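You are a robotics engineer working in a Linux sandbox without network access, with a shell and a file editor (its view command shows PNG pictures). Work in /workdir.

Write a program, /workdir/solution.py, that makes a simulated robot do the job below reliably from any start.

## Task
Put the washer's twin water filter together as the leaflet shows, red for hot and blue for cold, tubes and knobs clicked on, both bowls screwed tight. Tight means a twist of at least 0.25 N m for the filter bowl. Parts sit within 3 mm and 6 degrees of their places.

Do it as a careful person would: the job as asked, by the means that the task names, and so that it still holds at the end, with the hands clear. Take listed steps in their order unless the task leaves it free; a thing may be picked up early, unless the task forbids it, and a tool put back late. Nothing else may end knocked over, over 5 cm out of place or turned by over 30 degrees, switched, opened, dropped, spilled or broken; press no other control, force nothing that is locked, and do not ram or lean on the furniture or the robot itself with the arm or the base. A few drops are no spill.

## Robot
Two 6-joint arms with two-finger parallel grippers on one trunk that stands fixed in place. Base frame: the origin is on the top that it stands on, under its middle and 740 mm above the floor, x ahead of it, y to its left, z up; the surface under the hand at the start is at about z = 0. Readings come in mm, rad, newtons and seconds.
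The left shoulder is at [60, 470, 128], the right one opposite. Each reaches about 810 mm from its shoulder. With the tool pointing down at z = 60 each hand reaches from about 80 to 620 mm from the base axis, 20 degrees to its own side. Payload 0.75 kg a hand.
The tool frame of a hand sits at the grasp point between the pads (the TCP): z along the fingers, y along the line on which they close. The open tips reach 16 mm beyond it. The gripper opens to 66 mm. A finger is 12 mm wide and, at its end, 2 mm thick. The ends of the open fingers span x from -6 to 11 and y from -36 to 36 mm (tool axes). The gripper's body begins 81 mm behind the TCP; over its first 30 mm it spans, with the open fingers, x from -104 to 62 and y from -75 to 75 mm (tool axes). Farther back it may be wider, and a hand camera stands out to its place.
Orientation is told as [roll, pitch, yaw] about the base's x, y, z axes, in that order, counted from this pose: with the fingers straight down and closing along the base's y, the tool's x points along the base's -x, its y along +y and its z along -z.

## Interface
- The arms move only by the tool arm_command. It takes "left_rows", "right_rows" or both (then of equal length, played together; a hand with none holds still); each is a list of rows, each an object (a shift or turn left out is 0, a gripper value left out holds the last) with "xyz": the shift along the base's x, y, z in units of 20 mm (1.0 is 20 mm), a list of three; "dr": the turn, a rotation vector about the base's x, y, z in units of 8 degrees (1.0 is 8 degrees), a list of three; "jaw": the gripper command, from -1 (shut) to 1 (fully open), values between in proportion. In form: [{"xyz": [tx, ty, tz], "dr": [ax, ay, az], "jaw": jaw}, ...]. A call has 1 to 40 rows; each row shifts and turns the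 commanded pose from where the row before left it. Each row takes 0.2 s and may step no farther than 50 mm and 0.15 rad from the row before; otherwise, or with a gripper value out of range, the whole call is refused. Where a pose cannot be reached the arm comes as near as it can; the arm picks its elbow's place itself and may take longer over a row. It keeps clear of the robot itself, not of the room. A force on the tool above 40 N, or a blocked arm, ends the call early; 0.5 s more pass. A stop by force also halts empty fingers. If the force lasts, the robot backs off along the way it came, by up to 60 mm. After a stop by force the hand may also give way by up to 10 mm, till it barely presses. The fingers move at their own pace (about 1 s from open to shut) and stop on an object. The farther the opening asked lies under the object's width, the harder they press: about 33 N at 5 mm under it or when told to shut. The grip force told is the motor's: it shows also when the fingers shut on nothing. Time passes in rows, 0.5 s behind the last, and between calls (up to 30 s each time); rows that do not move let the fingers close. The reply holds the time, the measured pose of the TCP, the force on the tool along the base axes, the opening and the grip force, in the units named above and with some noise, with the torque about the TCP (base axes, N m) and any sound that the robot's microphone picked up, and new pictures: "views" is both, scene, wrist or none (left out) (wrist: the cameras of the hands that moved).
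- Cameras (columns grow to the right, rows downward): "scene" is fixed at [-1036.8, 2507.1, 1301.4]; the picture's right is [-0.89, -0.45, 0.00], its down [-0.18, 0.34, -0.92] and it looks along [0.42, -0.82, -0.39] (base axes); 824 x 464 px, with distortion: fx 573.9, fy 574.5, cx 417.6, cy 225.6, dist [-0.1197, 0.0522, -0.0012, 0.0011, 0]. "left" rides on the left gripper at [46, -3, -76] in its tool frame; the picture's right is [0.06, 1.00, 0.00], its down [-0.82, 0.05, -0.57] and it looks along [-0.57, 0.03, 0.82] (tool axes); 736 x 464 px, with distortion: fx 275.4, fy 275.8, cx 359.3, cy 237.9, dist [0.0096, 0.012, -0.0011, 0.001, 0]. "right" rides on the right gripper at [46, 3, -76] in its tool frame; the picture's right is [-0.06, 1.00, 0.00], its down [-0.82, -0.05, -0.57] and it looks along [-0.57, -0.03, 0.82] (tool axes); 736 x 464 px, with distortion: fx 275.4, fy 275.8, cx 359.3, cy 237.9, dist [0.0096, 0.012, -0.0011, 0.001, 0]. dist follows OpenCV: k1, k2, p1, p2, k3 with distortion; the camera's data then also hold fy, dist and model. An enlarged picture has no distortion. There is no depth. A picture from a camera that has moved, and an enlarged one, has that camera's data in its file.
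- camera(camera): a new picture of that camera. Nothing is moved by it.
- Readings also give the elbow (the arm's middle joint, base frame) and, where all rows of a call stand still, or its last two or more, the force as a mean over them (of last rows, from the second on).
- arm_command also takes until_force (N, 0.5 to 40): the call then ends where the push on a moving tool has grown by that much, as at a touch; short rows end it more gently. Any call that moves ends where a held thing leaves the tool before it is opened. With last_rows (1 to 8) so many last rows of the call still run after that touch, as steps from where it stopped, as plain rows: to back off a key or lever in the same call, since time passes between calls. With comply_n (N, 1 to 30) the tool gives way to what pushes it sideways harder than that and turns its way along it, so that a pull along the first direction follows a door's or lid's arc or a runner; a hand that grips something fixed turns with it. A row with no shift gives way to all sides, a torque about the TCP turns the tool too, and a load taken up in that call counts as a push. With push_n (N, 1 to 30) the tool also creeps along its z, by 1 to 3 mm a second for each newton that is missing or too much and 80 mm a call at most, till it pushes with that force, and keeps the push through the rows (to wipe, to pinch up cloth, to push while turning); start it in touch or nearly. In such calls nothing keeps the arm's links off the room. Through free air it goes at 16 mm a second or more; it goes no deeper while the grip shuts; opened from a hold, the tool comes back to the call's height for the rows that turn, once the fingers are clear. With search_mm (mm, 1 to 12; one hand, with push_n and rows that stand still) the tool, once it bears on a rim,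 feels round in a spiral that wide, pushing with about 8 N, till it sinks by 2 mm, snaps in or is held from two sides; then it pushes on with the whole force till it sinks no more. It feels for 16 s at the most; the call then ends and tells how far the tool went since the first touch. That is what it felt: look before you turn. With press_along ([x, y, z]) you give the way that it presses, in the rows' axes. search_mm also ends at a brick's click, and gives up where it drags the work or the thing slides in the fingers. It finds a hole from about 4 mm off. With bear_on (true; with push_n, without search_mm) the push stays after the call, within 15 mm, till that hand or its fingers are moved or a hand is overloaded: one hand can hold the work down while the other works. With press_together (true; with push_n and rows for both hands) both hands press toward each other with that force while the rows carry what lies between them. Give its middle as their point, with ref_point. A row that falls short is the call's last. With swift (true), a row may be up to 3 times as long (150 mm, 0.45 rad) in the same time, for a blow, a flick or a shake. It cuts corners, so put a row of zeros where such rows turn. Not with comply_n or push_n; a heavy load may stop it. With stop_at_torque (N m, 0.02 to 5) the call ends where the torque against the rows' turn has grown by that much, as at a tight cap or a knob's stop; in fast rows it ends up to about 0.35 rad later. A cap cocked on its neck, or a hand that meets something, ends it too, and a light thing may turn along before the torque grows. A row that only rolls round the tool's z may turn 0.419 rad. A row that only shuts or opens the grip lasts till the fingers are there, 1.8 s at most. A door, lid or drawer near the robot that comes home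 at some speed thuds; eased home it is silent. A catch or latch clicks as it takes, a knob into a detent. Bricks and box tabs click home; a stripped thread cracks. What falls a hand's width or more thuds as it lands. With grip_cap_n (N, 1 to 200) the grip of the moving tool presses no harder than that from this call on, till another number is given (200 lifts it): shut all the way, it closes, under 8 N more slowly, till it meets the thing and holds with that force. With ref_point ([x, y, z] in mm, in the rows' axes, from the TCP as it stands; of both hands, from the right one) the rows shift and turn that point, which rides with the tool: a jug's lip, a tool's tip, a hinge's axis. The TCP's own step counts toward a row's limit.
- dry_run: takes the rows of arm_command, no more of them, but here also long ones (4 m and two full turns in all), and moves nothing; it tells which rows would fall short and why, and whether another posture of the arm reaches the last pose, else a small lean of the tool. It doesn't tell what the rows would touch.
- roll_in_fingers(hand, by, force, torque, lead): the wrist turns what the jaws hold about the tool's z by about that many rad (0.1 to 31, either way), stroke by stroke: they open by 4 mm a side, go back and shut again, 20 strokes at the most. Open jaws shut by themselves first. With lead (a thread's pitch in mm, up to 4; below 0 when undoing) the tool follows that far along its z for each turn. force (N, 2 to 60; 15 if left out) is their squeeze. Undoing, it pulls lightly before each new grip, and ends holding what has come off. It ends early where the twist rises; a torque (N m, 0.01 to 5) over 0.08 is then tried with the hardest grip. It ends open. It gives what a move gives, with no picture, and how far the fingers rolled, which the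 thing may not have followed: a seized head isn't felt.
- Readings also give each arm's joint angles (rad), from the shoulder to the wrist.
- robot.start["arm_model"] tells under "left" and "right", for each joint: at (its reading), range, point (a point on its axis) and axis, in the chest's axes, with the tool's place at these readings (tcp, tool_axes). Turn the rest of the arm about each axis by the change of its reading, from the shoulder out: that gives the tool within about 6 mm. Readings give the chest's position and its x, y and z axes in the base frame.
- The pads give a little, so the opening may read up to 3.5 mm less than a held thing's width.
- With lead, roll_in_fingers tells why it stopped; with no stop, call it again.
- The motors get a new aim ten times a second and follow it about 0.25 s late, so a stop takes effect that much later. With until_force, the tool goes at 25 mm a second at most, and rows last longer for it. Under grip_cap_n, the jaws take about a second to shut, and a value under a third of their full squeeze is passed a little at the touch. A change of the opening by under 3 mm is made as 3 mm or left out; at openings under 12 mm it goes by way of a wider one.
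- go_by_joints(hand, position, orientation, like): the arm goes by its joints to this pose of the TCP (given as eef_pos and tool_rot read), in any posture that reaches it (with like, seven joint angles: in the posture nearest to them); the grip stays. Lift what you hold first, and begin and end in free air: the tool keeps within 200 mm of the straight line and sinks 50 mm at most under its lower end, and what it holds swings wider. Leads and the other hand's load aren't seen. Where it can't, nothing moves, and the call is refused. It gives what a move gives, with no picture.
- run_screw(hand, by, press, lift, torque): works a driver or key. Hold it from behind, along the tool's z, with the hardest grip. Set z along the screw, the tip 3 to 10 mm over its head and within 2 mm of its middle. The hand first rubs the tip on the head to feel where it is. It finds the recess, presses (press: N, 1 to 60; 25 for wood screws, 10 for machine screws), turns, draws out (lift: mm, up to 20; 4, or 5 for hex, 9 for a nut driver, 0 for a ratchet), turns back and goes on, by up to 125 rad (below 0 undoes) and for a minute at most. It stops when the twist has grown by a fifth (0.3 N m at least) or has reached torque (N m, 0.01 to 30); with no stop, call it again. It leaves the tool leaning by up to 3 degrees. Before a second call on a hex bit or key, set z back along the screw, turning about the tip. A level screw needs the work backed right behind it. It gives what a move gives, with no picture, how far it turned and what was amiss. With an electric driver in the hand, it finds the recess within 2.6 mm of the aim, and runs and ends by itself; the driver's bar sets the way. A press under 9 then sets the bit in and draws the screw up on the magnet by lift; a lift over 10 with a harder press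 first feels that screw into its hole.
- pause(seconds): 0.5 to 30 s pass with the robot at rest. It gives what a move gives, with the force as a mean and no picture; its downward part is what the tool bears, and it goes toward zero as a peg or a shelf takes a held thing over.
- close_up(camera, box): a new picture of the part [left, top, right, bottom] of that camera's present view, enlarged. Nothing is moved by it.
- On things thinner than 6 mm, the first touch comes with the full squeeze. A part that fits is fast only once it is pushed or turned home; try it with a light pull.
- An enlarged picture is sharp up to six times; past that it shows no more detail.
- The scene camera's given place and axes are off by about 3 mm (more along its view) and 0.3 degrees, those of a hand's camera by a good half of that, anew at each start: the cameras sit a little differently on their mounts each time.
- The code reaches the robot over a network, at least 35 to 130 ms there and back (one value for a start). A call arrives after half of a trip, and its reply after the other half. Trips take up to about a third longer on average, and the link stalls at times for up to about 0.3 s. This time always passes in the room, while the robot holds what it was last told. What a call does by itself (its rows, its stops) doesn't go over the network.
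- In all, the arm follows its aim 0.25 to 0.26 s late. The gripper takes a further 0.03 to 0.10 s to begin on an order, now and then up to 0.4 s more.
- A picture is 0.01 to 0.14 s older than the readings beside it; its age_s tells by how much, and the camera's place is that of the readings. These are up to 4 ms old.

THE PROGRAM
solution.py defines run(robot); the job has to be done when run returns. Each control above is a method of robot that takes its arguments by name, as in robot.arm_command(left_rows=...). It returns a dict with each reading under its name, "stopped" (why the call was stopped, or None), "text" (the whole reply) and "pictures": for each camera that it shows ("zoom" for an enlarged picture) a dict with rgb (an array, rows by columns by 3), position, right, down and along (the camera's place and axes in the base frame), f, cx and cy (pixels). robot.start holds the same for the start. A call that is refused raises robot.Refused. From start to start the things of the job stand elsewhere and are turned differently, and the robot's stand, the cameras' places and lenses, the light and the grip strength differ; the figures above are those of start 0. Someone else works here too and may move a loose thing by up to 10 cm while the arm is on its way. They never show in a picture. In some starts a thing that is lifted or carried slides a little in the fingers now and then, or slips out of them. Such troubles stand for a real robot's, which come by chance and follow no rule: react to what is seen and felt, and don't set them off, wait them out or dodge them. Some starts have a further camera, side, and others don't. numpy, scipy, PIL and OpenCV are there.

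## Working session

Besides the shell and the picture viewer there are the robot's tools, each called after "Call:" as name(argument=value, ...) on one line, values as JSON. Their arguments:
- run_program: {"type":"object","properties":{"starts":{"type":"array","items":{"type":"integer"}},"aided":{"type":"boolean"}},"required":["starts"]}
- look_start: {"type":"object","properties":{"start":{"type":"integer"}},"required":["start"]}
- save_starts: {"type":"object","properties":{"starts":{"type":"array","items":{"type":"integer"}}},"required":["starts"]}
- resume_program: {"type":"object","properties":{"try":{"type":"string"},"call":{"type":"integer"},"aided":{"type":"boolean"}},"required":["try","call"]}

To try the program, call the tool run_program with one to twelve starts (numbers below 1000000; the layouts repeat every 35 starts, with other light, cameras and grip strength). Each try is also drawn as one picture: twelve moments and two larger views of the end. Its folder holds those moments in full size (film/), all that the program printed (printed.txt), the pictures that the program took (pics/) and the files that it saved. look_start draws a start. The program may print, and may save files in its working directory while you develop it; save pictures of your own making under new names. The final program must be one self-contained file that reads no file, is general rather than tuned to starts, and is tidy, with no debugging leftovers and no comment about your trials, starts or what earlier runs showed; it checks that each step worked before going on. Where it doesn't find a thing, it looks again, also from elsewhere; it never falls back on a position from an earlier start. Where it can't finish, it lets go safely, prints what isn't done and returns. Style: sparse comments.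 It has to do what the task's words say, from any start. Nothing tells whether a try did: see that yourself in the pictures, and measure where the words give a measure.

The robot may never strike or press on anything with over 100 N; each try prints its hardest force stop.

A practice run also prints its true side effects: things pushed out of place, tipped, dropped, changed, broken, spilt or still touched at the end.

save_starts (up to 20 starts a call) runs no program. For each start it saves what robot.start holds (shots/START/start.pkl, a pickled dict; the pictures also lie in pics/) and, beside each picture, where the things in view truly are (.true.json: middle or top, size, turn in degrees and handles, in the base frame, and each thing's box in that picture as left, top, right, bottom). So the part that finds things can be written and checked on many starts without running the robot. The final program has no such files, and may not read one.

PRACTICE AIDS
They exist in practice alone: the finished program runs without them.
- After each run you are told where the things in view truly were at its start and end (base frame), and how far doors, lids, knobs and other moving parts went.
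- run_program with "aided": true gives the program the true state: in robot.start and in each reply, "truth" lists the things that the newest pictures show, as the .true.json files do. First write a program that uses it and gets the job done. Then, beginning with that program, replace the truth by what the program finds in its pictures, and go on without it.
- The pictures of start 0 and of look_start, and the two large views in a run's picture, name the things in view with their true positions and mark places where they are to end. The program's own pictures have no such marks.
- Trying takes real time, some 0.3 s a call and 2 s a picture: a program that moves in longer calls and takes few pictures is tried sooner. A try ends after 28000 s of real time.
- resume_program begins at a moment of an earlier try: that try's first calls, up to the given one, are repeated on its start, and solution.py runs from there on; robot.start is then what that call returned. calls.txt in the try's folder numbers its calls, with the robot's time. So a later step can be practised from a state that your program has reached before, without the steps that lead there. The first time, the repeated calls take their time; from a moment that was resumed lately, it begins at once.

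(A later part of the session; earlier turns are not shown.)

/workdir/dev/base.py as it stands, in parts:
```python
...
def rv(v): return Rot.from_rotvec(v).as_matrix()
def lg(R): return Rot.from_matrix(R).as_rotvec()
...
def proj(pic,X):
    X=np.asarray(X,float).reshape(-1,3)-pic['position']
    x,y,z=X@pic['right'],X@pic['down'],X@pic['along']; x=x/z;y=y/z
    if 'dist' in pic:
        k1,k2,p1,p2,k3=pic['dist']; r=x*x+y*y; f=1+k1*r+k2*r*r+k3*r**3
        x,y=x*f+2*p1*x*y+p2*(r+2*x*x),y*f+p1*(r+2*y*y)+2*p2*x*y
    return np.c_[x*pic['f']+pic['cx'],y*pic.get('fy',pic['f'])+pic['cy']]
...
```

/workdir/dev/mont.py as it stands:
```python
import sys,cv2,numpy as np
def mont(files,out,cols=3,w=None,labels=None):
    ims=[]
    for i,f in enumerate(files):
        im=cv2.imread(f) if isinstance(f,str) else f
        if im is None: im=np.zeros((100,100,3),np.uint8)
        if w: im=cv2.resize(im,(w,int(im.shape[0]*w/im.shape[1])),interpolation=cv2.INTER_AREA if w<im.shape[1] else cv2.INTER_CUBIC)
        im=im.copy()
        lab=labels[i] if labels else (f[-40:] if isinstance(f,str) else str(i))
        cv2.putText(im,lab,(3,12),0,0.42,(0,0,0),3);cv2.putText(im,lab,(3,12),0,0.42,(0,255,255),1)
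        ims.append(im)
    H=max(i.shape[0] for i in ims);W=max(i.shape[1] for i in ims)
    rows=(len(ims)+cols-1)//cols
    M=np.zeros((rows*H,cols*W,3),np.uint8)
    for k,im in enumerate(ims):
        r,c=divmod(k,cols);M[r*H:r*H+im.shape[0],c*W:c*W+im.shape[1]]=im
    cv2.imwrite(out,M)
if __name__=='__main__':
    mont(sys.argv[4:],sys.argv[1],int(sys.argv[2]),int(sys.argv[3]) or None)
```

View /workdir/dev/m.png

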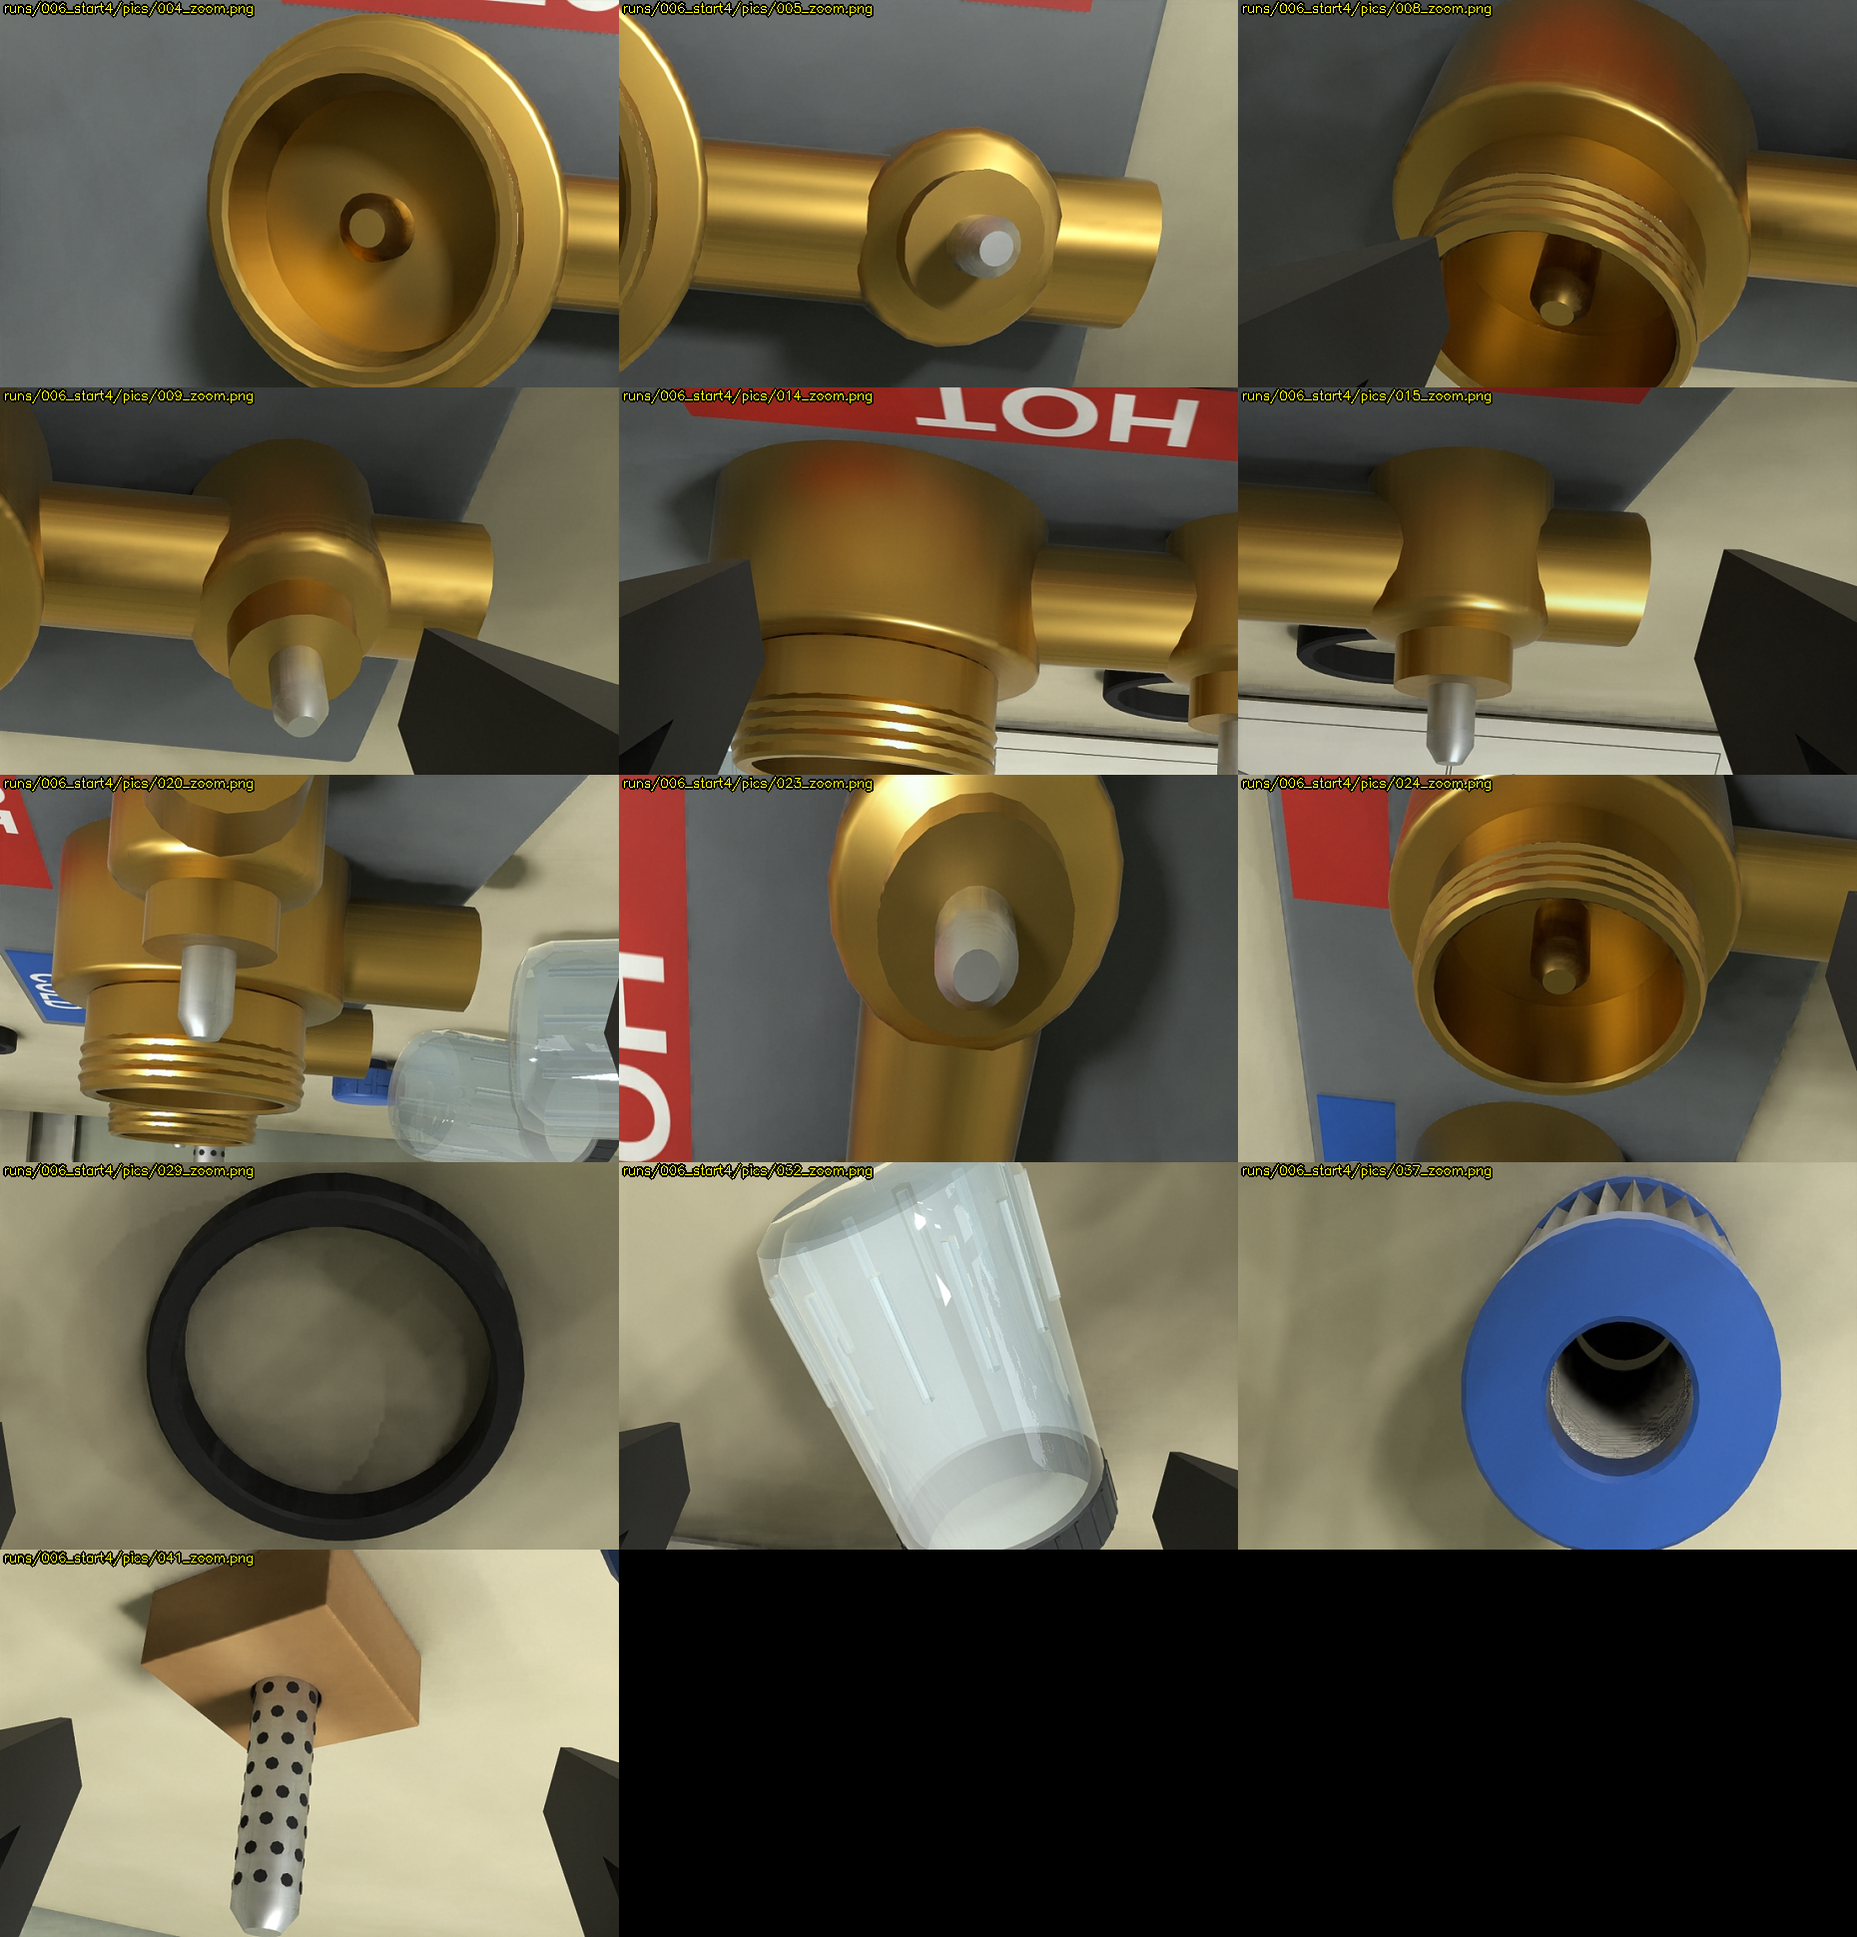

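```bash
cd /workdir; cat > dev/pic.py <<'E'
import sys; sys.path.insert(0,'/workdir/dev')
from base import *
from mont import mont
import glob
def load(f):
    f=f.replace('.png','').replace('.json','')
    p=json.load(open(f+'.json')); p={k:(np.array(v) if isinstance(v,list) else v) for k,v in p.items()}
    p['rgb']=cv2.imread(f+'.png')[...,::-1].copy(); p['name']=f; return p
def ray(pic,uv):
    uv=np.array(uv,float).reshape(-1,1,2)
    K=np.array([[pic['f'],0,pic['cx']],[0,pic.get('fy',pic['f']),pic['cy']],[0,0,1]])
    n=cv2.undistortPoints(uv,K,np.array(pic.get('dist',np.zeros(5)),float)).reshape(-1,2)
    return n[:,:1]*pic['right']+n[:,1:]*pic['down']+pic['along']
def onplane(pic,uv,z):
    d=ray(pic,uv); return pic['position']+d*((z-pic['position'][2])/d[:,2])[:,None]
E
python3 - <<'E'
import sys; sys.path.insert(0,'/workdir/dev')
from pic import *
p=load('runs/004_start6/pics/002_zoom')
M=rv([0,0,np.radians(75)]); c=np.array([283,-42,0])
def f(n,uv,z): print(n,(onplane(p,np.array(uv)-[824,0],z)-c)@M)
f('plate',[(919,84),(1573,152),(1565,374),(862,295)],6)
f('cold',[(941,89),(1173,114),(1172,149),(934,125)],6)
f('hot',[(1308,128),(1547,153),(1546,189)],6)
for z in(52,57,61): f('rim%d'%z,[(1095,151),(1355,180),(1042,148),(1148,155)],z)
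for z in(57,61): f('stem',[(937,134),(1516,196)],z)
f('pipe',[(880,168),(1575,242),(1077,299),(1338,329)],22)
E
```

```text
plate [[ 168.98  -62.52    6.  ]
 [-154.09  -65.46    6.  ]
 [-155.54   53.99    6.  ]
 [ 166.57   56.92    6.  ]]
cold [[157.46 -61.01   6.  ]
 [ 41.24 -61.57   6.  ]
 [ 38.39 -41.27   6.  ]
 [155.86 -39.57   6.  ]]
hot [[ -25.37  -62.21    6.  ]
 [-141.65  -63.2     6.  ]
 [-142.21  -42.6     6.  ]]
rim52 [[ 65.09  -5.94  52.  ]
 [-52.33  -6.23  52.  ]
 [ 89.01  -4.34  52.  ]
 [ 41.13  -7.01  52.  ]]
rim57 [[ 64.    -2.76  57.  ]
 [-52.44  -3.05  57.  ]
 [ 87.72  -1.18  57.  ]
 [ 40.24  -3.82  57.  ]]
rim61 [[ 63.13  -0.22  61.  ]
 [-52.52  -0.51  61.  ]
 [ 86.69   1.35  61.  ]
 [ 39.52  -1.27  61.  ]]
stem [[ 135.88   -2.26   57.  ]
 [-123.27   -4.24   57.  ]]
stem [[ 134.52    0.28   61.  ]
 [-122.88   -1.69   61.  ]]
pipe [[ 169.76   -2.17   22.  ]
 [-154.86   -5.45   22.  ]
 [  64.89   53.92   22.  ]
 [ -52.62   53.28   22.  ]]
```

```bash
cd /workdir; cat > dev/geo.py <<'E'
# bundle adjustment of manifold dimensions
from pic import *
from scipy.optimize import least_squares
from scipy.ndimage import map_coordinates
G=dict(ph=6,lu0=32,lu1=148,lv0=-57,lv1=-36,hu=58,vu=128,rb=31,zb=38,rn=23.,rt=24.,ri=20.5,ro=22.5,zt=61,zf=40,rs=4.5,rs1=2.5,zs=58,
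       rv=16,zv=36,rc=11,zc=46,rst=4,rst1=2.3,zst=61,rp=11,zp=22,pu=160,pv=55,rq=11)
def circ(c,r,ax=2,n=48,a0=0,a1=2*np.pi):
    t=np.linspace(a0,a1,n,endpoint=False); i,j=(ax+1)%3,(ax+2)%3
    P=np.tile(np.array(c,float),(n,1)); N=np.zeros((n,3)); N[:,i]=np.cos(t); N[:,j]=np.sin(t)
    T=np.zeros((n,3)); T[:,i]=-np.sin(t);T[:,j]=np.cos(t)
    return P+r*N,T
def line(a,b,n):
    a=np.array(a,float);b=np.array(b,float);t=(np.arange(n)+.5)/n
    return a+t[:,None]*(b-a),np.tile((b-a)/np.linalg.norm(b-a),(n,1))
def sil(c,r,ax,l0,l1,cam,n=8):
    c=np.array(c,float); d=cam-c; d[ax]=0; D=np.linalg.norm(d); d/=D; e=np.eye(3)[ax]; s=np.cross(e,d); out=[]
    k=min(r/D,1)
    for sg in(1,-1):
        o=c+r*(d*k+sg*s*np.sqrt(1-k*k)); a=o.copy();b=o.copy();a[ax]=l0;b[ax]=l1; out.append(line(a,b,n))
    return out
def model(g,cam):
    E=[];S=[]
    def add(tag,*l): E.extend((tag,)+x for x in l)
    z=g['ph']
    for a,b,n in[((-156,-60),(156,-60),(0,-1)),((-156,60),(156,60),(0,1)),((-160,-56),(-160,56),(-1,0)),((160,-56),(160,56),(1,0))]:
        front=(cam[:2]-a)@n>0
        add('pl0' if front else 'pl',line((*a,0 if front else z),(*b,0 if front else z),40 if n[1] else 16))
    for s in(1,-1):
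        q=[(s*g['lu0'],g['lv0'],z),(s*g['lu1'],g['lv0'],z),(s*g['lu1'],g['lv1'],z),(s*g['lu0'],g['lv1'],z)]
        for i in range(4): add('lab',line(q[i],q[(i+1)%4],24 if i%2==0 else 8))
        h=s*g['hu'];v=s*g['vu']
        add('body',*sil((h,0,0),g['rb'],2,8,g['zb']-3,cam),circ((h,0,z),g['rb']))
        add('neck',circ((h,0,g['zb']),g['rn']),*sil((h,0,0),g['rn'],2,g['zb'],g['zb']+9,cam,4),*sil((h,0,0),g['rt'],2,52,58,cam,4))
        add('rim',circ((h,0,g['zt']),g['ri']),circ((h,0,g['zt']),g['ro']))
        add('floor',circ((h,0,g['zf']),g['ri']))
        add('spig',circ((h,0,g['zs']),g['rs1'],n=16),*sil((h,0,0),g['rs'],2,g['zf'],g['zs']-4,cam,5))
        add('valve',*sil((v,0,0),g['rv'],2,8,g['zv']-3,cam),circ((v,0,z),g['rv'],n=24))
        add('collar',circ((v,0,g['zc']),g['rc'],n=24),circ((v,0,g['zv']),g['rc'],n=24),*sil((v,0,0),g['rc'],2,g['zv'],g['zc'],cam,4))
        add('stem',circ((v,0,g['zst']),g['rst1'],n=16),circ((v,0,g['zc']),g['rst'],n=16),*sil((v,0,0),g['rst'],2,g['zc'],g['zst']-4,cam,5))
        add('pipe',*sil((0,0,g['zp']),g['rp'],0,h,s*g['pu'],cam,24),circ((s*g['pu'],0,g['zp']),g['rp'],0,24))
        add('stub',*sil((h,0,g['zp']),g['rq'],1,25,g['pv'],cam,8),circ((h,g['pv'],g['zp']),g['rq'],1,24))
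        S+=[((h,0,0),2,g['rb']-.3,0,g['zb']-.5,0),((h,0,0),2,g['rn']-.3,0,g['zt']-.3,g['ri']+.3),((h,0,0),2,g['rs']-.3,0,g['zs']-3,0),((v,0,0),2,g['rv']-.3,0,g['zv']-2,0),((v,0,0),2,g['rc']-.3,0,g['zc']-.3,0),
            ((v,0,0),2,g['rst']-.3,0,g['zst']-3,0),((0,0,g['zp']),0,g['rp']-.3,*sorted([h,s*(g['pu']-.3)]),0),((h,0,g['zp']),1,g['rq']-.3,0,g['pv']-.3,0)]
    return np.vstack([e[1] for e in E]),np.vstack([e[2] for e in E]),np.concatenate([[e[0]]*len(e[1]) for e in E]),S
def visible(P,cam,S):
    t=np.r_[np.arange(0.6,20,0.6),np.arange(20,120,2.)]; d=cam-P; d/=np.linalg.norm(d,axis=1)[:,None]
    X=P[:,None]+d[:,None]*t[None,:,None]; ok=np.ones(len(P),bool)
    for c,ax,r,l0,l1,ri in S:
        i,j=(ax+1)%3,(ax+2)%3; rr=(X[...,i]-c[i])**2+(X[...,j]-c[j])**2
        ok&=~((rr<r*r)&(rr>=ri*ri)&(X[...,ax]>l0)&(X[...,ax]<l1)).any(1)
    return ok
def cam_of(pic,x):
    R=rv(x[3:]); q=dict(pic); q['position']=x[:3]
    q['right'],q['down'],q['along']=R.T; return q
def measure(pic,x,g,rng):
    c=cam_of(pic,x); P,T,tag,S=model(g,x[:3]); u=proj(c,P); t=proj(c,P+T*.1)-u; t/=np.linalg.norm(t,axis=1)[:,None]+1e-9; n=np.c_[t[:,1],-t[:,0]]
    H,W=pic['rgb'].shape[:2]; im=pic['im']
    ok=visible(P,x[:3],S)&(u[:,0]>rng)&(u[:,0]<W-rng)&(u[:,1]>rng)&(u[:,1]<H-rng)&((P-x[:3])@c['along']>20)
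    s=np.arange(-rng,rng+.01,.5); X=u[:,None]+n[:,None]*s[None,:,None]
    v=np.stack([map_coordinates(im[...,k],[X[...,1],X[...,0]],order=1) for k in range(3)],-1)
    gr=np.linalg.norm(v[:,2:]-v[:,:-2],axis=-1); k=(gr*np.exp(-.5*(s[1:-1]/rng*1.3)**2)).argmax(1).clip(1,gr.shape[1]-2); a=np.arange(len(k))
    y0,y1,y2=gr[a,k-1],gr[a,k],gr[a,k+1]; off=s[1:-1][k]+.25*np.clip((y0-y2)/(y0-2*y1+y2-1e-9),-2,2)
    ok&=(y1>4)&(y1>=y0)&(y1>=y2)&(map_coordinates(pic['fing'],[u[:,1],u[:,0]],order=0)==0)
    return ok,u+n*off[:,None],n
def prep(pic):
    pic['im']=cv2.GaussianBlur(pic['rgb'].astype(np.float32),(0,0),0.7)
    d=((pic['im'].max(2)<50)&(np.ptp(pic['im'],axis=2)<9)).astype(np.uint8); d=cv2.morphologyEx(d,cv2.MORPH_OPEN,np.ones((7,7)))
    pic['fing']=cv2.dilate(d,np.ones((9,9))); return pic
def draw(pic,x,g,sc=1):
    c=cam_of(pic,x); P,T,tag,S=model(g,x[:3]); u=proj(c,P); im=cv2.resize(pic['rgb'][...,::-1],None,fx=sc,fy=sc,interpolation=cv2.INTER_CUBIC)
    for p in u[visible(P,x[:3],S)&(np.abs(u).max(1)<3000)]: cv2.circle(im,tuple(np.round(((p+.5)*sc-.5)*16).astype(int).tolist()),20,(0,255,0),-1,cv2.LINE_AA,4)
    return im
def x_of(pic,c,yaw,dR=np.eye(3),dp=0):
    M=rv([0,0,np.radians(yaw)]); R=np.c_[pic['right'],pic['down'],pic['along']]
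    return np.r_[M.T@(pic['position']+dp-[c[0],c[1],0]),lg(M.T@dR@R)]
E
cat > dev/geo1.py <<'E'
from geo import *
# start from label centroids
def init(p):
    x=x_of(p,(305,30),-90); return x
fs=sorted(glob.glob('runs/005_start4/pics/0[5-9]*_left.png'))+[f'runs/006_start4/pics/{n:03d}_left.png' for n in(3,7,13,19,22)]
pics=[prep(load(f)) for f in fs]
mont([draw(p,init(p),G) for p in pics[:6]],'dev/m.png',2)
E
python3 dev/geo1.py
```

```text
(no output)
```

View /workdir/dev/m.png

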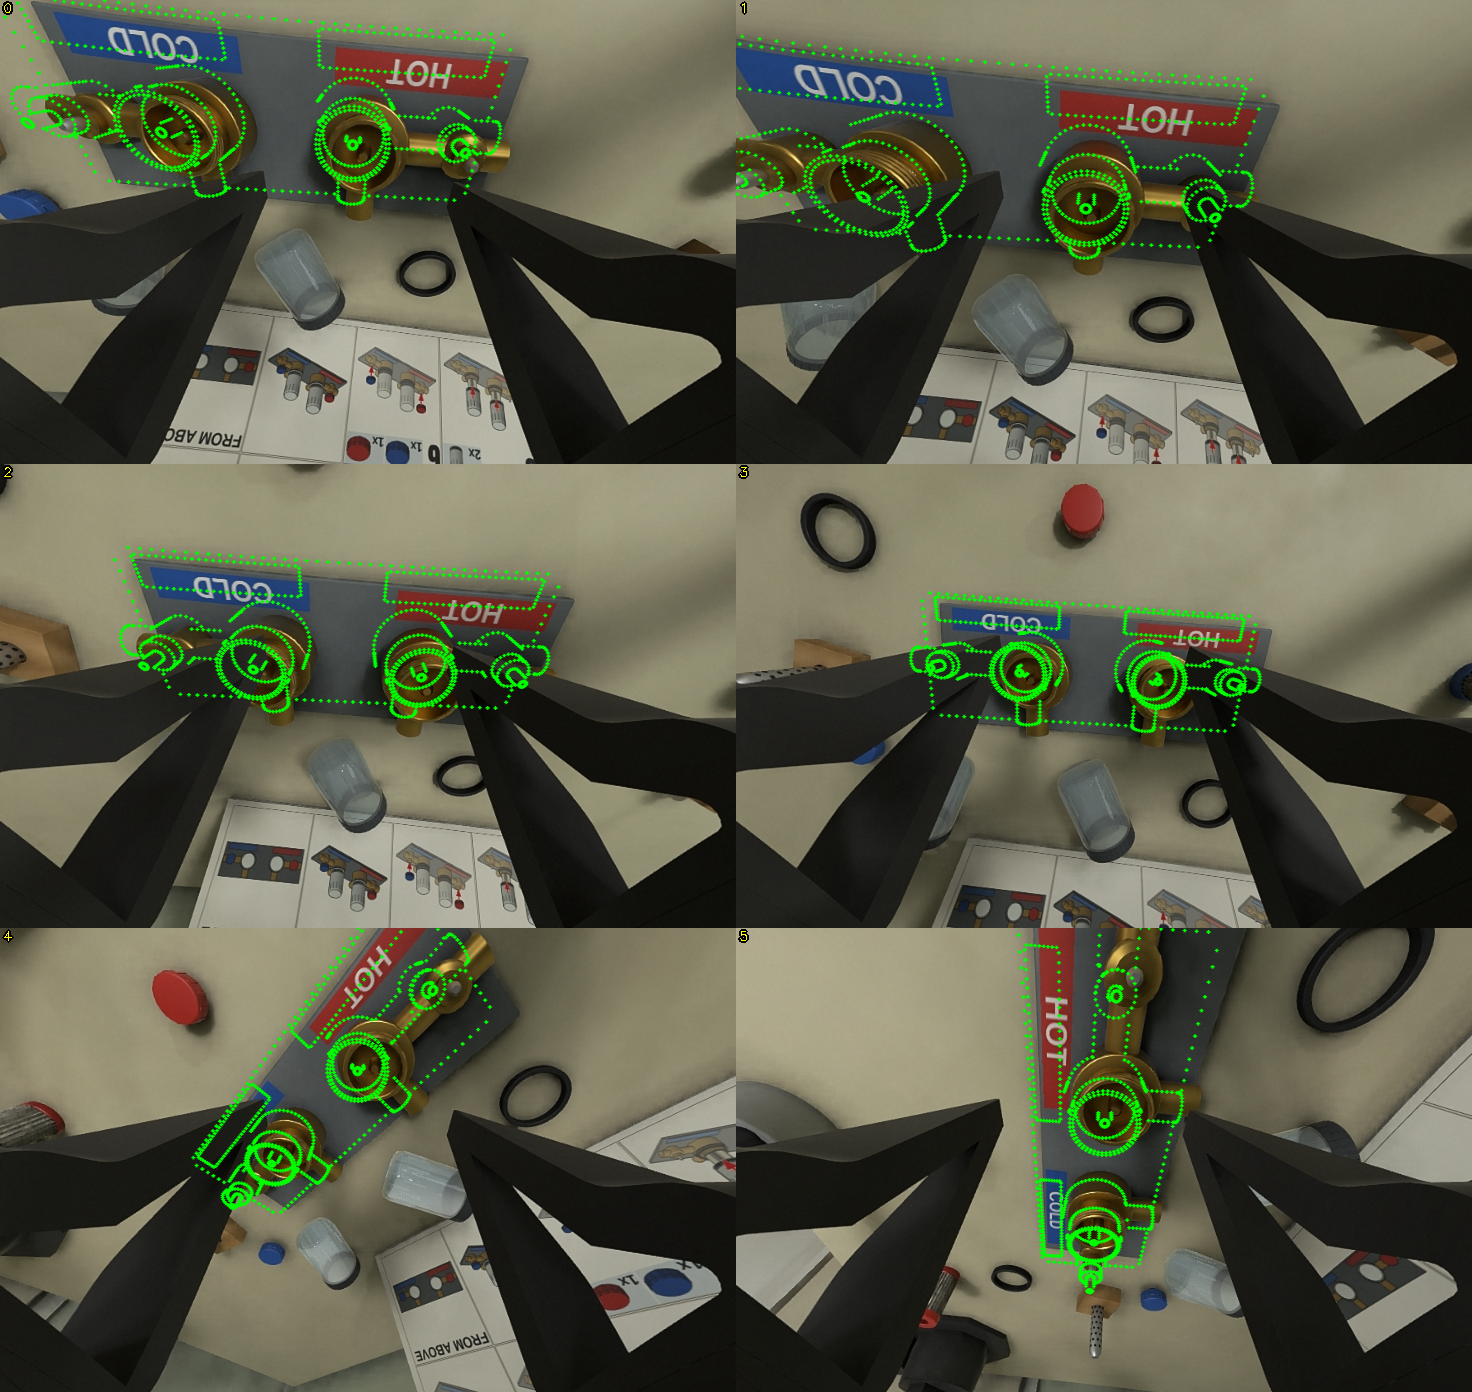

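```bash
cd /workdir; cat > dev/geo1.py <<'E'
from geo import *
def coarse(p,x):
    im=p['im']; r,g,b=im[...,0]+1,im[...,1]+1,im[...,2]+1
    cls={'r':(r>2*g)&(b>.6*g),'b':(b>1.8*r),'y':(r>2*b)&(b<.6*g)}
    D={k:cv2.distanceTransform((~(m|(p['fing']>0))).astype(np.uint8),cv2.DIST_L2,5) for k,m in cls.items()}
    Do={k:cv2.distanceTransform((m).astype(np.uint8),cv2.DIST_L2,5) for k,m in cls.items()}
    for it in range(2):
        S=model(G,x[:3])[3]; pts=[]
        for s,k in((-1,'r'),(1,'b')):
            for m,tab in((1.5,D),(-1.5,Do)):
                q=[(s*(32+m),-57+m,6),(s*(148-m),-57+m,6),(s*(148-m),-36-m,6),(s*(32+m),-36-m,6)]
                P=np.vstack([line(q[i],q[(i+1)%4],20 if i%2==0 else 10)[0] for i in range(4)]); pts.append((P[visible(P,x[:3],S)],tab[k]))
            P=np.vstack([circ((s*58,0,38),29)[0],circ((s*58,0,61),23)[0],circ((s*128,0,35),14,n=20)[0],circ((s*159,0,22),9,0,12)[0],circ((s*58,54,22),9,1,12)[0]]); pts.append((P,D['y']))
        x0=x.copy()
        def res(y):
            c=cam_of(p,y); out=[(y[:3]-x0[:3])/5,(y[3:]-x0[3:])/.03]
            for P,d in pts:
                u=proj(c,P); out.append(map_coordinates(d,[u[:,1],u[:,0]],order=1,mode='constant'))
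            return np.concatenate(out)
        x=least_squares(res,x,loss='soft_l1',f_scale=2,diff_step=None,x_scale=[1,1,1,.005,.005,.005]).x
    return x
def refine(p,x,g,rngs=(4,3,2)):
    for rng in rngs:
        ok,m,n=measure(p,x,g,rng)
        def res(y):
            P=model(g,y[:3])[0][ok]; return ((proj(cam_of(p,y),P)-m[ok])*n[ok]).sum(1)
        x=least_squares(res,x,loss='cauchy',f_scale=.7,x_scale=[1,1,1,.005,.005,.005]).x
    return x
if __name__=='__main__':
    fs=sorted(glob.glob('runs/005_start4/pics/0[5-9]*_left.png'))+[f'runs/006_start4/pics/{n:03d}_left.png' for n in(3,7,13,19,22)]
    pics=[prep(load(f)) for f in fs]
    X=[refine(p,coarse(p,x_of(p,(305,30),-90)),G) for p in pics]
    pickle.dump((fs,X),open('dev/geoX.pkl','wb'))
    for p,x in zip(pics,X):
        x0=x_of(p,(305,30),-90); M=rv([0,0,-np.pi/2]); print(p['name'][-8:],M@(x[:3]-x0[:3]),M@np.degrees(lg(rv(x[3:])@rv(x0[3:]).T)))
    mont([draw(p,x,G) for p,x in list(zip(pics,X))[7:]],'dev/m.png',2)
E
time python3 dev/geo1.py
```

```text
057_left [56.47 18.72  6.4 ] [-7.42 16.89  0.7 ]
058_left [-9.73 -2.16 -0.68] [-1.91 -0.46  1.8 ]
059_left [-24.03   0.94  -9.07] [-2.71 -3.7   1.01]
060_left [ 1.43  3.5  -1.59] [-3.09  2.25  0.66]
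062_left [  20.79 -100.84   57.99] [18.8   5.93  2.45]
063_left [-5.52 -1.79  5.23] [-1.35  0.82  1.43]
064_left [-2.15  1.17  8.81] [-1.02 -0.45  2.34]
066_left [3.28 1.71 3.6 ] [-2.73  2.38  0.32]
003_left [-1.67  0.63  1.13] [-3.07  0.93  1.53]
007_left [-20.15   2.25 -12.23] [-2.69 -3.48  1.3 ]
013_left [-110.6   -56.39  -91.33] [  2.91 -23.47  20.21]
019_left [-6.81 17.4  10.69] [-0.82 -8.21  4.45]
022_left [-4.54  1.52  4.47] [-1.75  0.28  2.21]
real	0m7.946s
user	0m8.001s
sys	0m0.115s
```

View /workdir/dev/m.png

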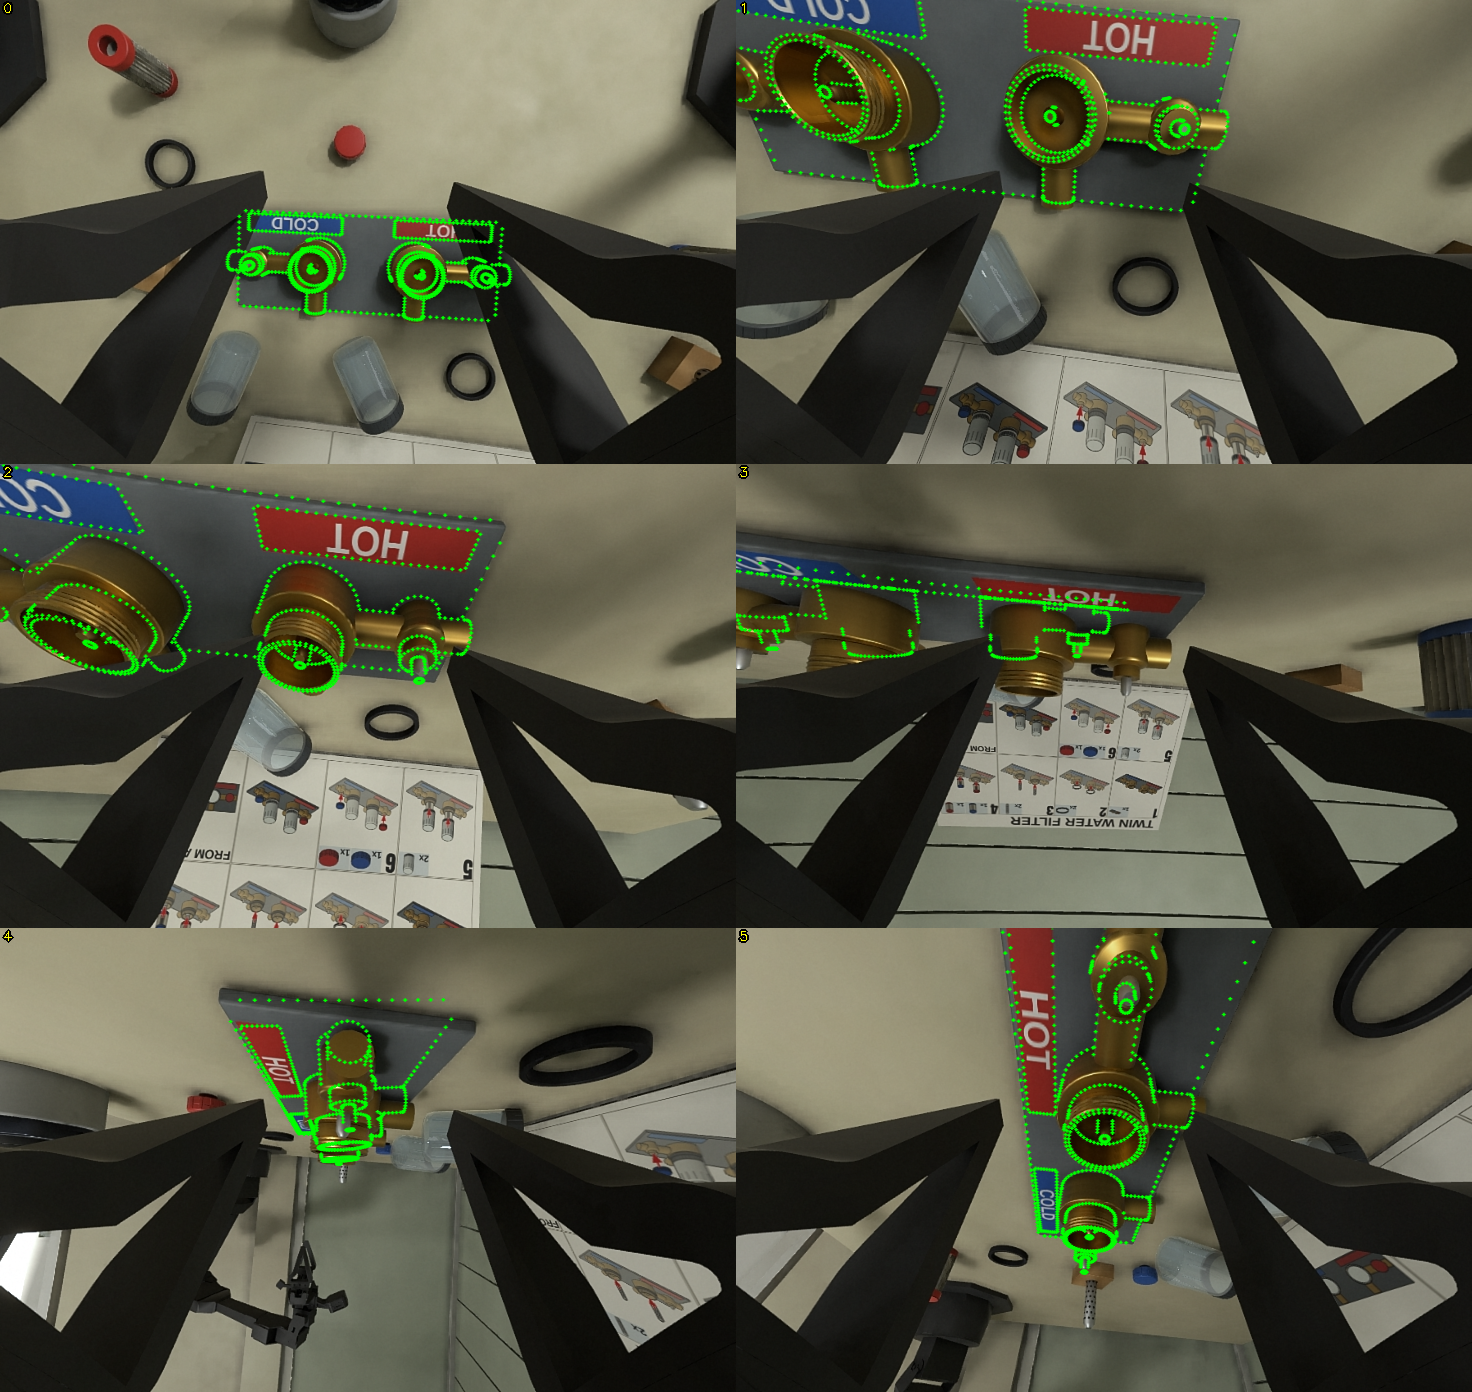

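```bash
cd /workdir; sed -i 's|out=\[(y\[:3\]-x0\[:3\])/5,(y\[3:\]-x0\[3:\])/.03\]|out=[np.tile((y[:3]-x00[:3])/5,20),np.tile((y[3:]-x00[3:])/.03,20)]|; s|^def coarse(p,x):|def coarse(p,x):\n    x00=x.copy()|; s|coarse(p,x_of(p,(305,30),-90))|coarse(p,x_of(p,(305,30),-90,rv(np.radians([-2.5,1,1.5]))))|' dev/geo1.py; python3 dev/geo1.py
cat > dev/geo2.py <<'E'
from geo1 import *
fs,X=pickle.load(open('dev/geoX.pkl','rb')); pics=[prep(load(f)) for f in fs]
views=[(p,i) for i,p in enumerate(pics)]
for z,n in[(4,3),(5,3),(8,7),(9,7),(14,13),(15,13),(20,19),(23,22),(24,22)]:
    views.append((prep(load(f'runs/006_start4/pics/{z:03d}_zoom')),fs.index(f'runs/006_start4/pics/{n:03d}_left.png')))
g=dict(G); keys=list(g); X=np.array(X)
from scipy.sparse import lil_matrix
for it,(r1,r2) in enumerate([(4,0),(3,0),(3,16),(2,12),(2,8),(2,6),(2,5)]):
    V=[(p,i,measure(p,X[i],g,r2 if 'zoom' in p['name'] else r1)) for p,i in views if r2 or 'zoom' not in p['name']]
    def rs(p,i,m,x,gg):
        ok,mm,n=m; P=model(gg,x[:3])[0][ok]; return ((proj(cam_of(p,x),P)-mm[ok])*n[ok]).sum(1)*(.5 if 'zoom' in p['name'] else 1)
    for k in range(4):
        n=len(keys)+X.size; A=np.zeros((n,n)); b=np.zeros(n); allr=[]
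        for p,i,m in V:
            r=rs(p,i,m,X[i],g); J=np.zeros((len(r),n))
            for j,key in enumerate(keys): J[:,j]=(rs(p,i,m,X[i],{**g,key:g[key]+.01})-r)/.01
            for j in range(6):
                e=.01 if j<3 else 1e-4; y=X[i].copy(); y[j]+=e; J[:,len(keys)+6*i+j]=(rs(p,i,m,y,g)-r)/e
            w=1/(1+(r/(.5 if it>3 else 1))**2); A+=J.T@(J*w[:,None]); b+=J.T@(w*r); allr.append(r)
        d=-np.linalg.solve(A+np.diag([1.]*len(keys)+[.01]*X.size),b)
        for j,key in enumerate(keys): g[key]+=d[j]
        X+=d[len(keys):].reshape(-1,6)
    print(it,np.median(np.abs(np.concatenate(allr))),{k:round(float(v),1) for k,v in g.items()})
for p,x in zip(pics,X):
    x0=x_of(p,(305,30),-90); M=rv([0,0,-np.pi/2]); print(p['name'][-8:],M@(x[:3]-x0[:3]),M@np.degrees(lg(rv(x[3:])@rv(x0[3:]).T)))
pickle.dump((fs,X,g),open('dev/geoX2.pkl','wb'))
mont([draw(p,X[i],g) for p,i in views[13:]],'dev/m.png',3,620)
E
time python3 dev/geo2.py
```

```text
057_left [ 0.6  -0.81  1.15] [-2.51  2.59  1.27]
058_left [ 1.1  -0.    1.75] [-2.53  3.    1.8 ]
059_left [ 1.71 -0.1   2.36] [-2.3   3.48  1.3 ]
060_left [2.33 0.92 0.31] [-2.49  2.44  0.64]
062_left [-1.44 -2.02 -0.54] [-2.28  2.1   0.95]
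063_left [-5.69  0.   -0.3 ] [-2.53  0.87  1.48]
064_left [-2.62  0.29  5.51] [-1.46 -0.44  2.31]
066_left [3.53 1.39 3.96] [-2.68  2.44  0.33]
003_left [-1.59  0.47  1.15] [-3.04  0.95  1.52]
007_left [-7.66  1.68 -2.95] [-2.26  1.38  1.51]
013_left [-14.19   5.32  -4.29] [-1.04  2.99  2.95]
019_left [ 6.15 13.13  3.88] [-0.91 -1.41  3.74]
022_left [-4.52 -0.24  0.56] [-2.26  0.36  2.16]
0 0.404187110098575 {'ph': 7.4, 'lu0': 32.5, 'lu1': 148.3, 'lv0': -56.7, 'lv1': -35.6, 'hu': 58.1, 'vu': 128.2, 'rb': 30.7, 'zb': 37.0, 'rn': 22.8, 'rt': 23.9, 'ri': 20.4, 'ro': 22.4, 'zt': 59.5, 'zf': 38.8, 'rs': 4.9, 'rs1': 2.6, 'zs': 55.5, 'rv': 15.6, 'zv': 35.5, 'rc': 10.2, 'zc': 44.7, 'rst': 4.0, 'rst1': 2.2, 'zst': 59.2, 'rp': 11.3, 'zp': 22.9, 'pu': 158.7, 'pv': 56.5, 'rq': 11.2}
1 0.2977855073235187 {'ph': 7.5, 'lu0': 32.6, 'lu1': 148.4, 'lv0': -56.7, 'lv1': -35.6, 'hu': 58.2, 'vu': 128.5, 'rb': 30.8, 'zb': 36.9, 'rn': 22.8, 'rt': 24.0, 'ri': 20.4, 'ro': 22.6, 'zt': 59.1, 'zf': 38.4, 'rs': 5.0, 'rs1': 2.7, 'zs': 54.5, 'rv': 15.7, 'zv': 35.5, 'rc': 10.0, 'zc': 44.0, 'rst': 4.0, 'rst1': 2.2, 'zst': 58.0, 'rp': 11.4, 'zp': 22.9, 'pu': 158.7, 'pv': 58.1, 'rq': 11.4}
2 0.38149255527062614 {'ph': 7.5, 'lu0': 32.7, 'lu1': 148.5, 'lv0': -56.7, 'lv1': -35.6, 'hu': 58.3, 'vu': 128.8, 'rb': 30.9, 'zb': 37.2, 'rn': 22.9, 'rt': 24.0, 'ri': 20.5, 'ro': 22.7, 'zt': 58.9, 'zf': 38.4, 'rs': 5.0, 'rs1': 2.8, 'zs': 54.2, 'rv': 15.8, 'zv': 35.6, 'rc': 10.1, 'zc': 43.7, 'rst': 4.0, 'rst1': 2.2, 'zst': 57.4, 'rp': 11.4, 'zp': 22.7, 'pu': 159.0, 'pv': 58.6, 'rq': 11.5}
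3 0.3110811214324507 {'ph': 7.4, 'lu0': 32.7, 'lu1': 148.5, 'lv0': -56.7, 'lv1': -35.6, 'hu': 58.3, 'vu': 128.9, 'rb': 31.0, 'zb': 37.7, 'rn': 23.1, 'rt': 24.0, 'ri': 20.5, 'ro': 22.7, 'zt': 58.7, 'zf': 38.2, 'rs': 5.0, 'rs1': 2.8, 'zs': 54.0, 'rv': 15.9, 'zv': 35.5, 'rc': 10.1, 'zc': 43.5, 'rst': 4.0, 'rst1': 2.2, 'zst': 56.8, 'rp': 11.4, 'zp': 22.5, 'pu': 159.0, 'pv': 58.6, 'rq': 11.5}
4 0.28555188441913004 {'ph': 7.3, 'lu0': 32.7, 'lu1': 148.5, 'lv0': -56.7, 'lv1': -35.6, 'hu': 58.3, 'vu': 128.9, 'rb': 31.0, 'zb': 38.0, 'rn': 23.3, 'rt': 24.0, 'ri': 20.4, 'ro': 22.8, 'zt': 58.6, 'zf': 38.1, 'rs': 5.0, 'rs1': 2.7, 'zs': 53.8, 'rv': 16.0, 'zv': 35.4, 'rc': 10.1, 'zc': 43.4, 'rst': 4.1, 'rst1': 2.2, 'zst': 56.6, 'rp': 11.4, 'zp': 22.5, 'pu': 159.0, 'pv': 58.6, 'rq': 11.4}
5 0.24712159371222744 {'ph': 7.3, 'lu0': 32.7, 'lu1': 148.5, 'lv0': -56.7, 'lv1': -35.6, 'hu': 58.3, 'vu': 128.8, 'rb': 31.0, 'zb': 38.1, 'rn': 23.4, 'rt': 24.0, 'ri': 20.4, 'ro': 22.8, 'zt': 58.6, 'zf': 38.1, 'rs': 5.0, 'rs1': 2.7, 'zs': 53.8, 'rv': 16.0, 'zv': 35.4, 'rc': 10.1, 'zc': 43.5, 'rst': 4.1, 'rst1': 2.2, 'zst': 56.5, 'rp': 11.4, 'zp': 22.5, 'pu': 159.0, 'pv': 58.6, 'rq': 11.4}
6 0.22453491886524235 {'ph': 7.3, 'lu0': 32.7, 'lu1': 148.5, 'lv0': -56.7, 'lv1': -35.6, 'hu': 58.3, 'vu': 128.9, 'rb': 31.0, 'zb': 38.1, 'rn': 23.5, 'rt': 24.0, 'ri': 20.4, 'ro': 22.8, 'zt': 58.5, 'zf': 38.1, 'rs': 5.0, 'rs1': 2.7, 'zs': 53.8, 'rv': 16.0, 'zv': 35.4, 'rc': 10.1, 'zc': 43.5, 'rst': 4.1, 'rst1': 2.2, 'zst': 56.5, 'rp': 11.3, 'zp': 22.5, 'pu': 159.0, 'pv': 58.5, 'rq': 11.4}
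057_left [-2.58  1.45 -1.51] [-3.06  1.68  1.21]
058_left [-2.1   1.3  -1.79] [-2.9   1.76  1.7 ]
059_left [-2.72  1.55 -2.02] [-2.78  2.    1.11]
060_left [-0.58  3.24 -0.36] [-3.05  1.8   0.64]
062_left [-3.48  1.11 -3.56] [-3.    1.6   0.86]
063_left [-4.41  1.06 -4.32] [-2.92  1.39  1.55]
064_left [-0.7   1.46 -1.77] [-2.67  0.9   2.67]
066_left [-0.02  2.06  3.04] [-2.87  1.78  0.35]
003_left [-1.59  1.52 -1.44] [-3.37  1.16  1.73]
007_left [-3.58  1.8  -2.6 ] [-2.32  2.65  1.48]
013_left [-4.21 10.73 -9.96] [-0.76  2.44  0.91]
019_left [ 3.11  5.49 -1.96] [-1.34 -0.24  4.31]
022_left [-2.56  1.39 -4.13] [-2.99  1.28  2.28]
real	0m46.117s
user	1m27.952s
sys	0m0.134s
```

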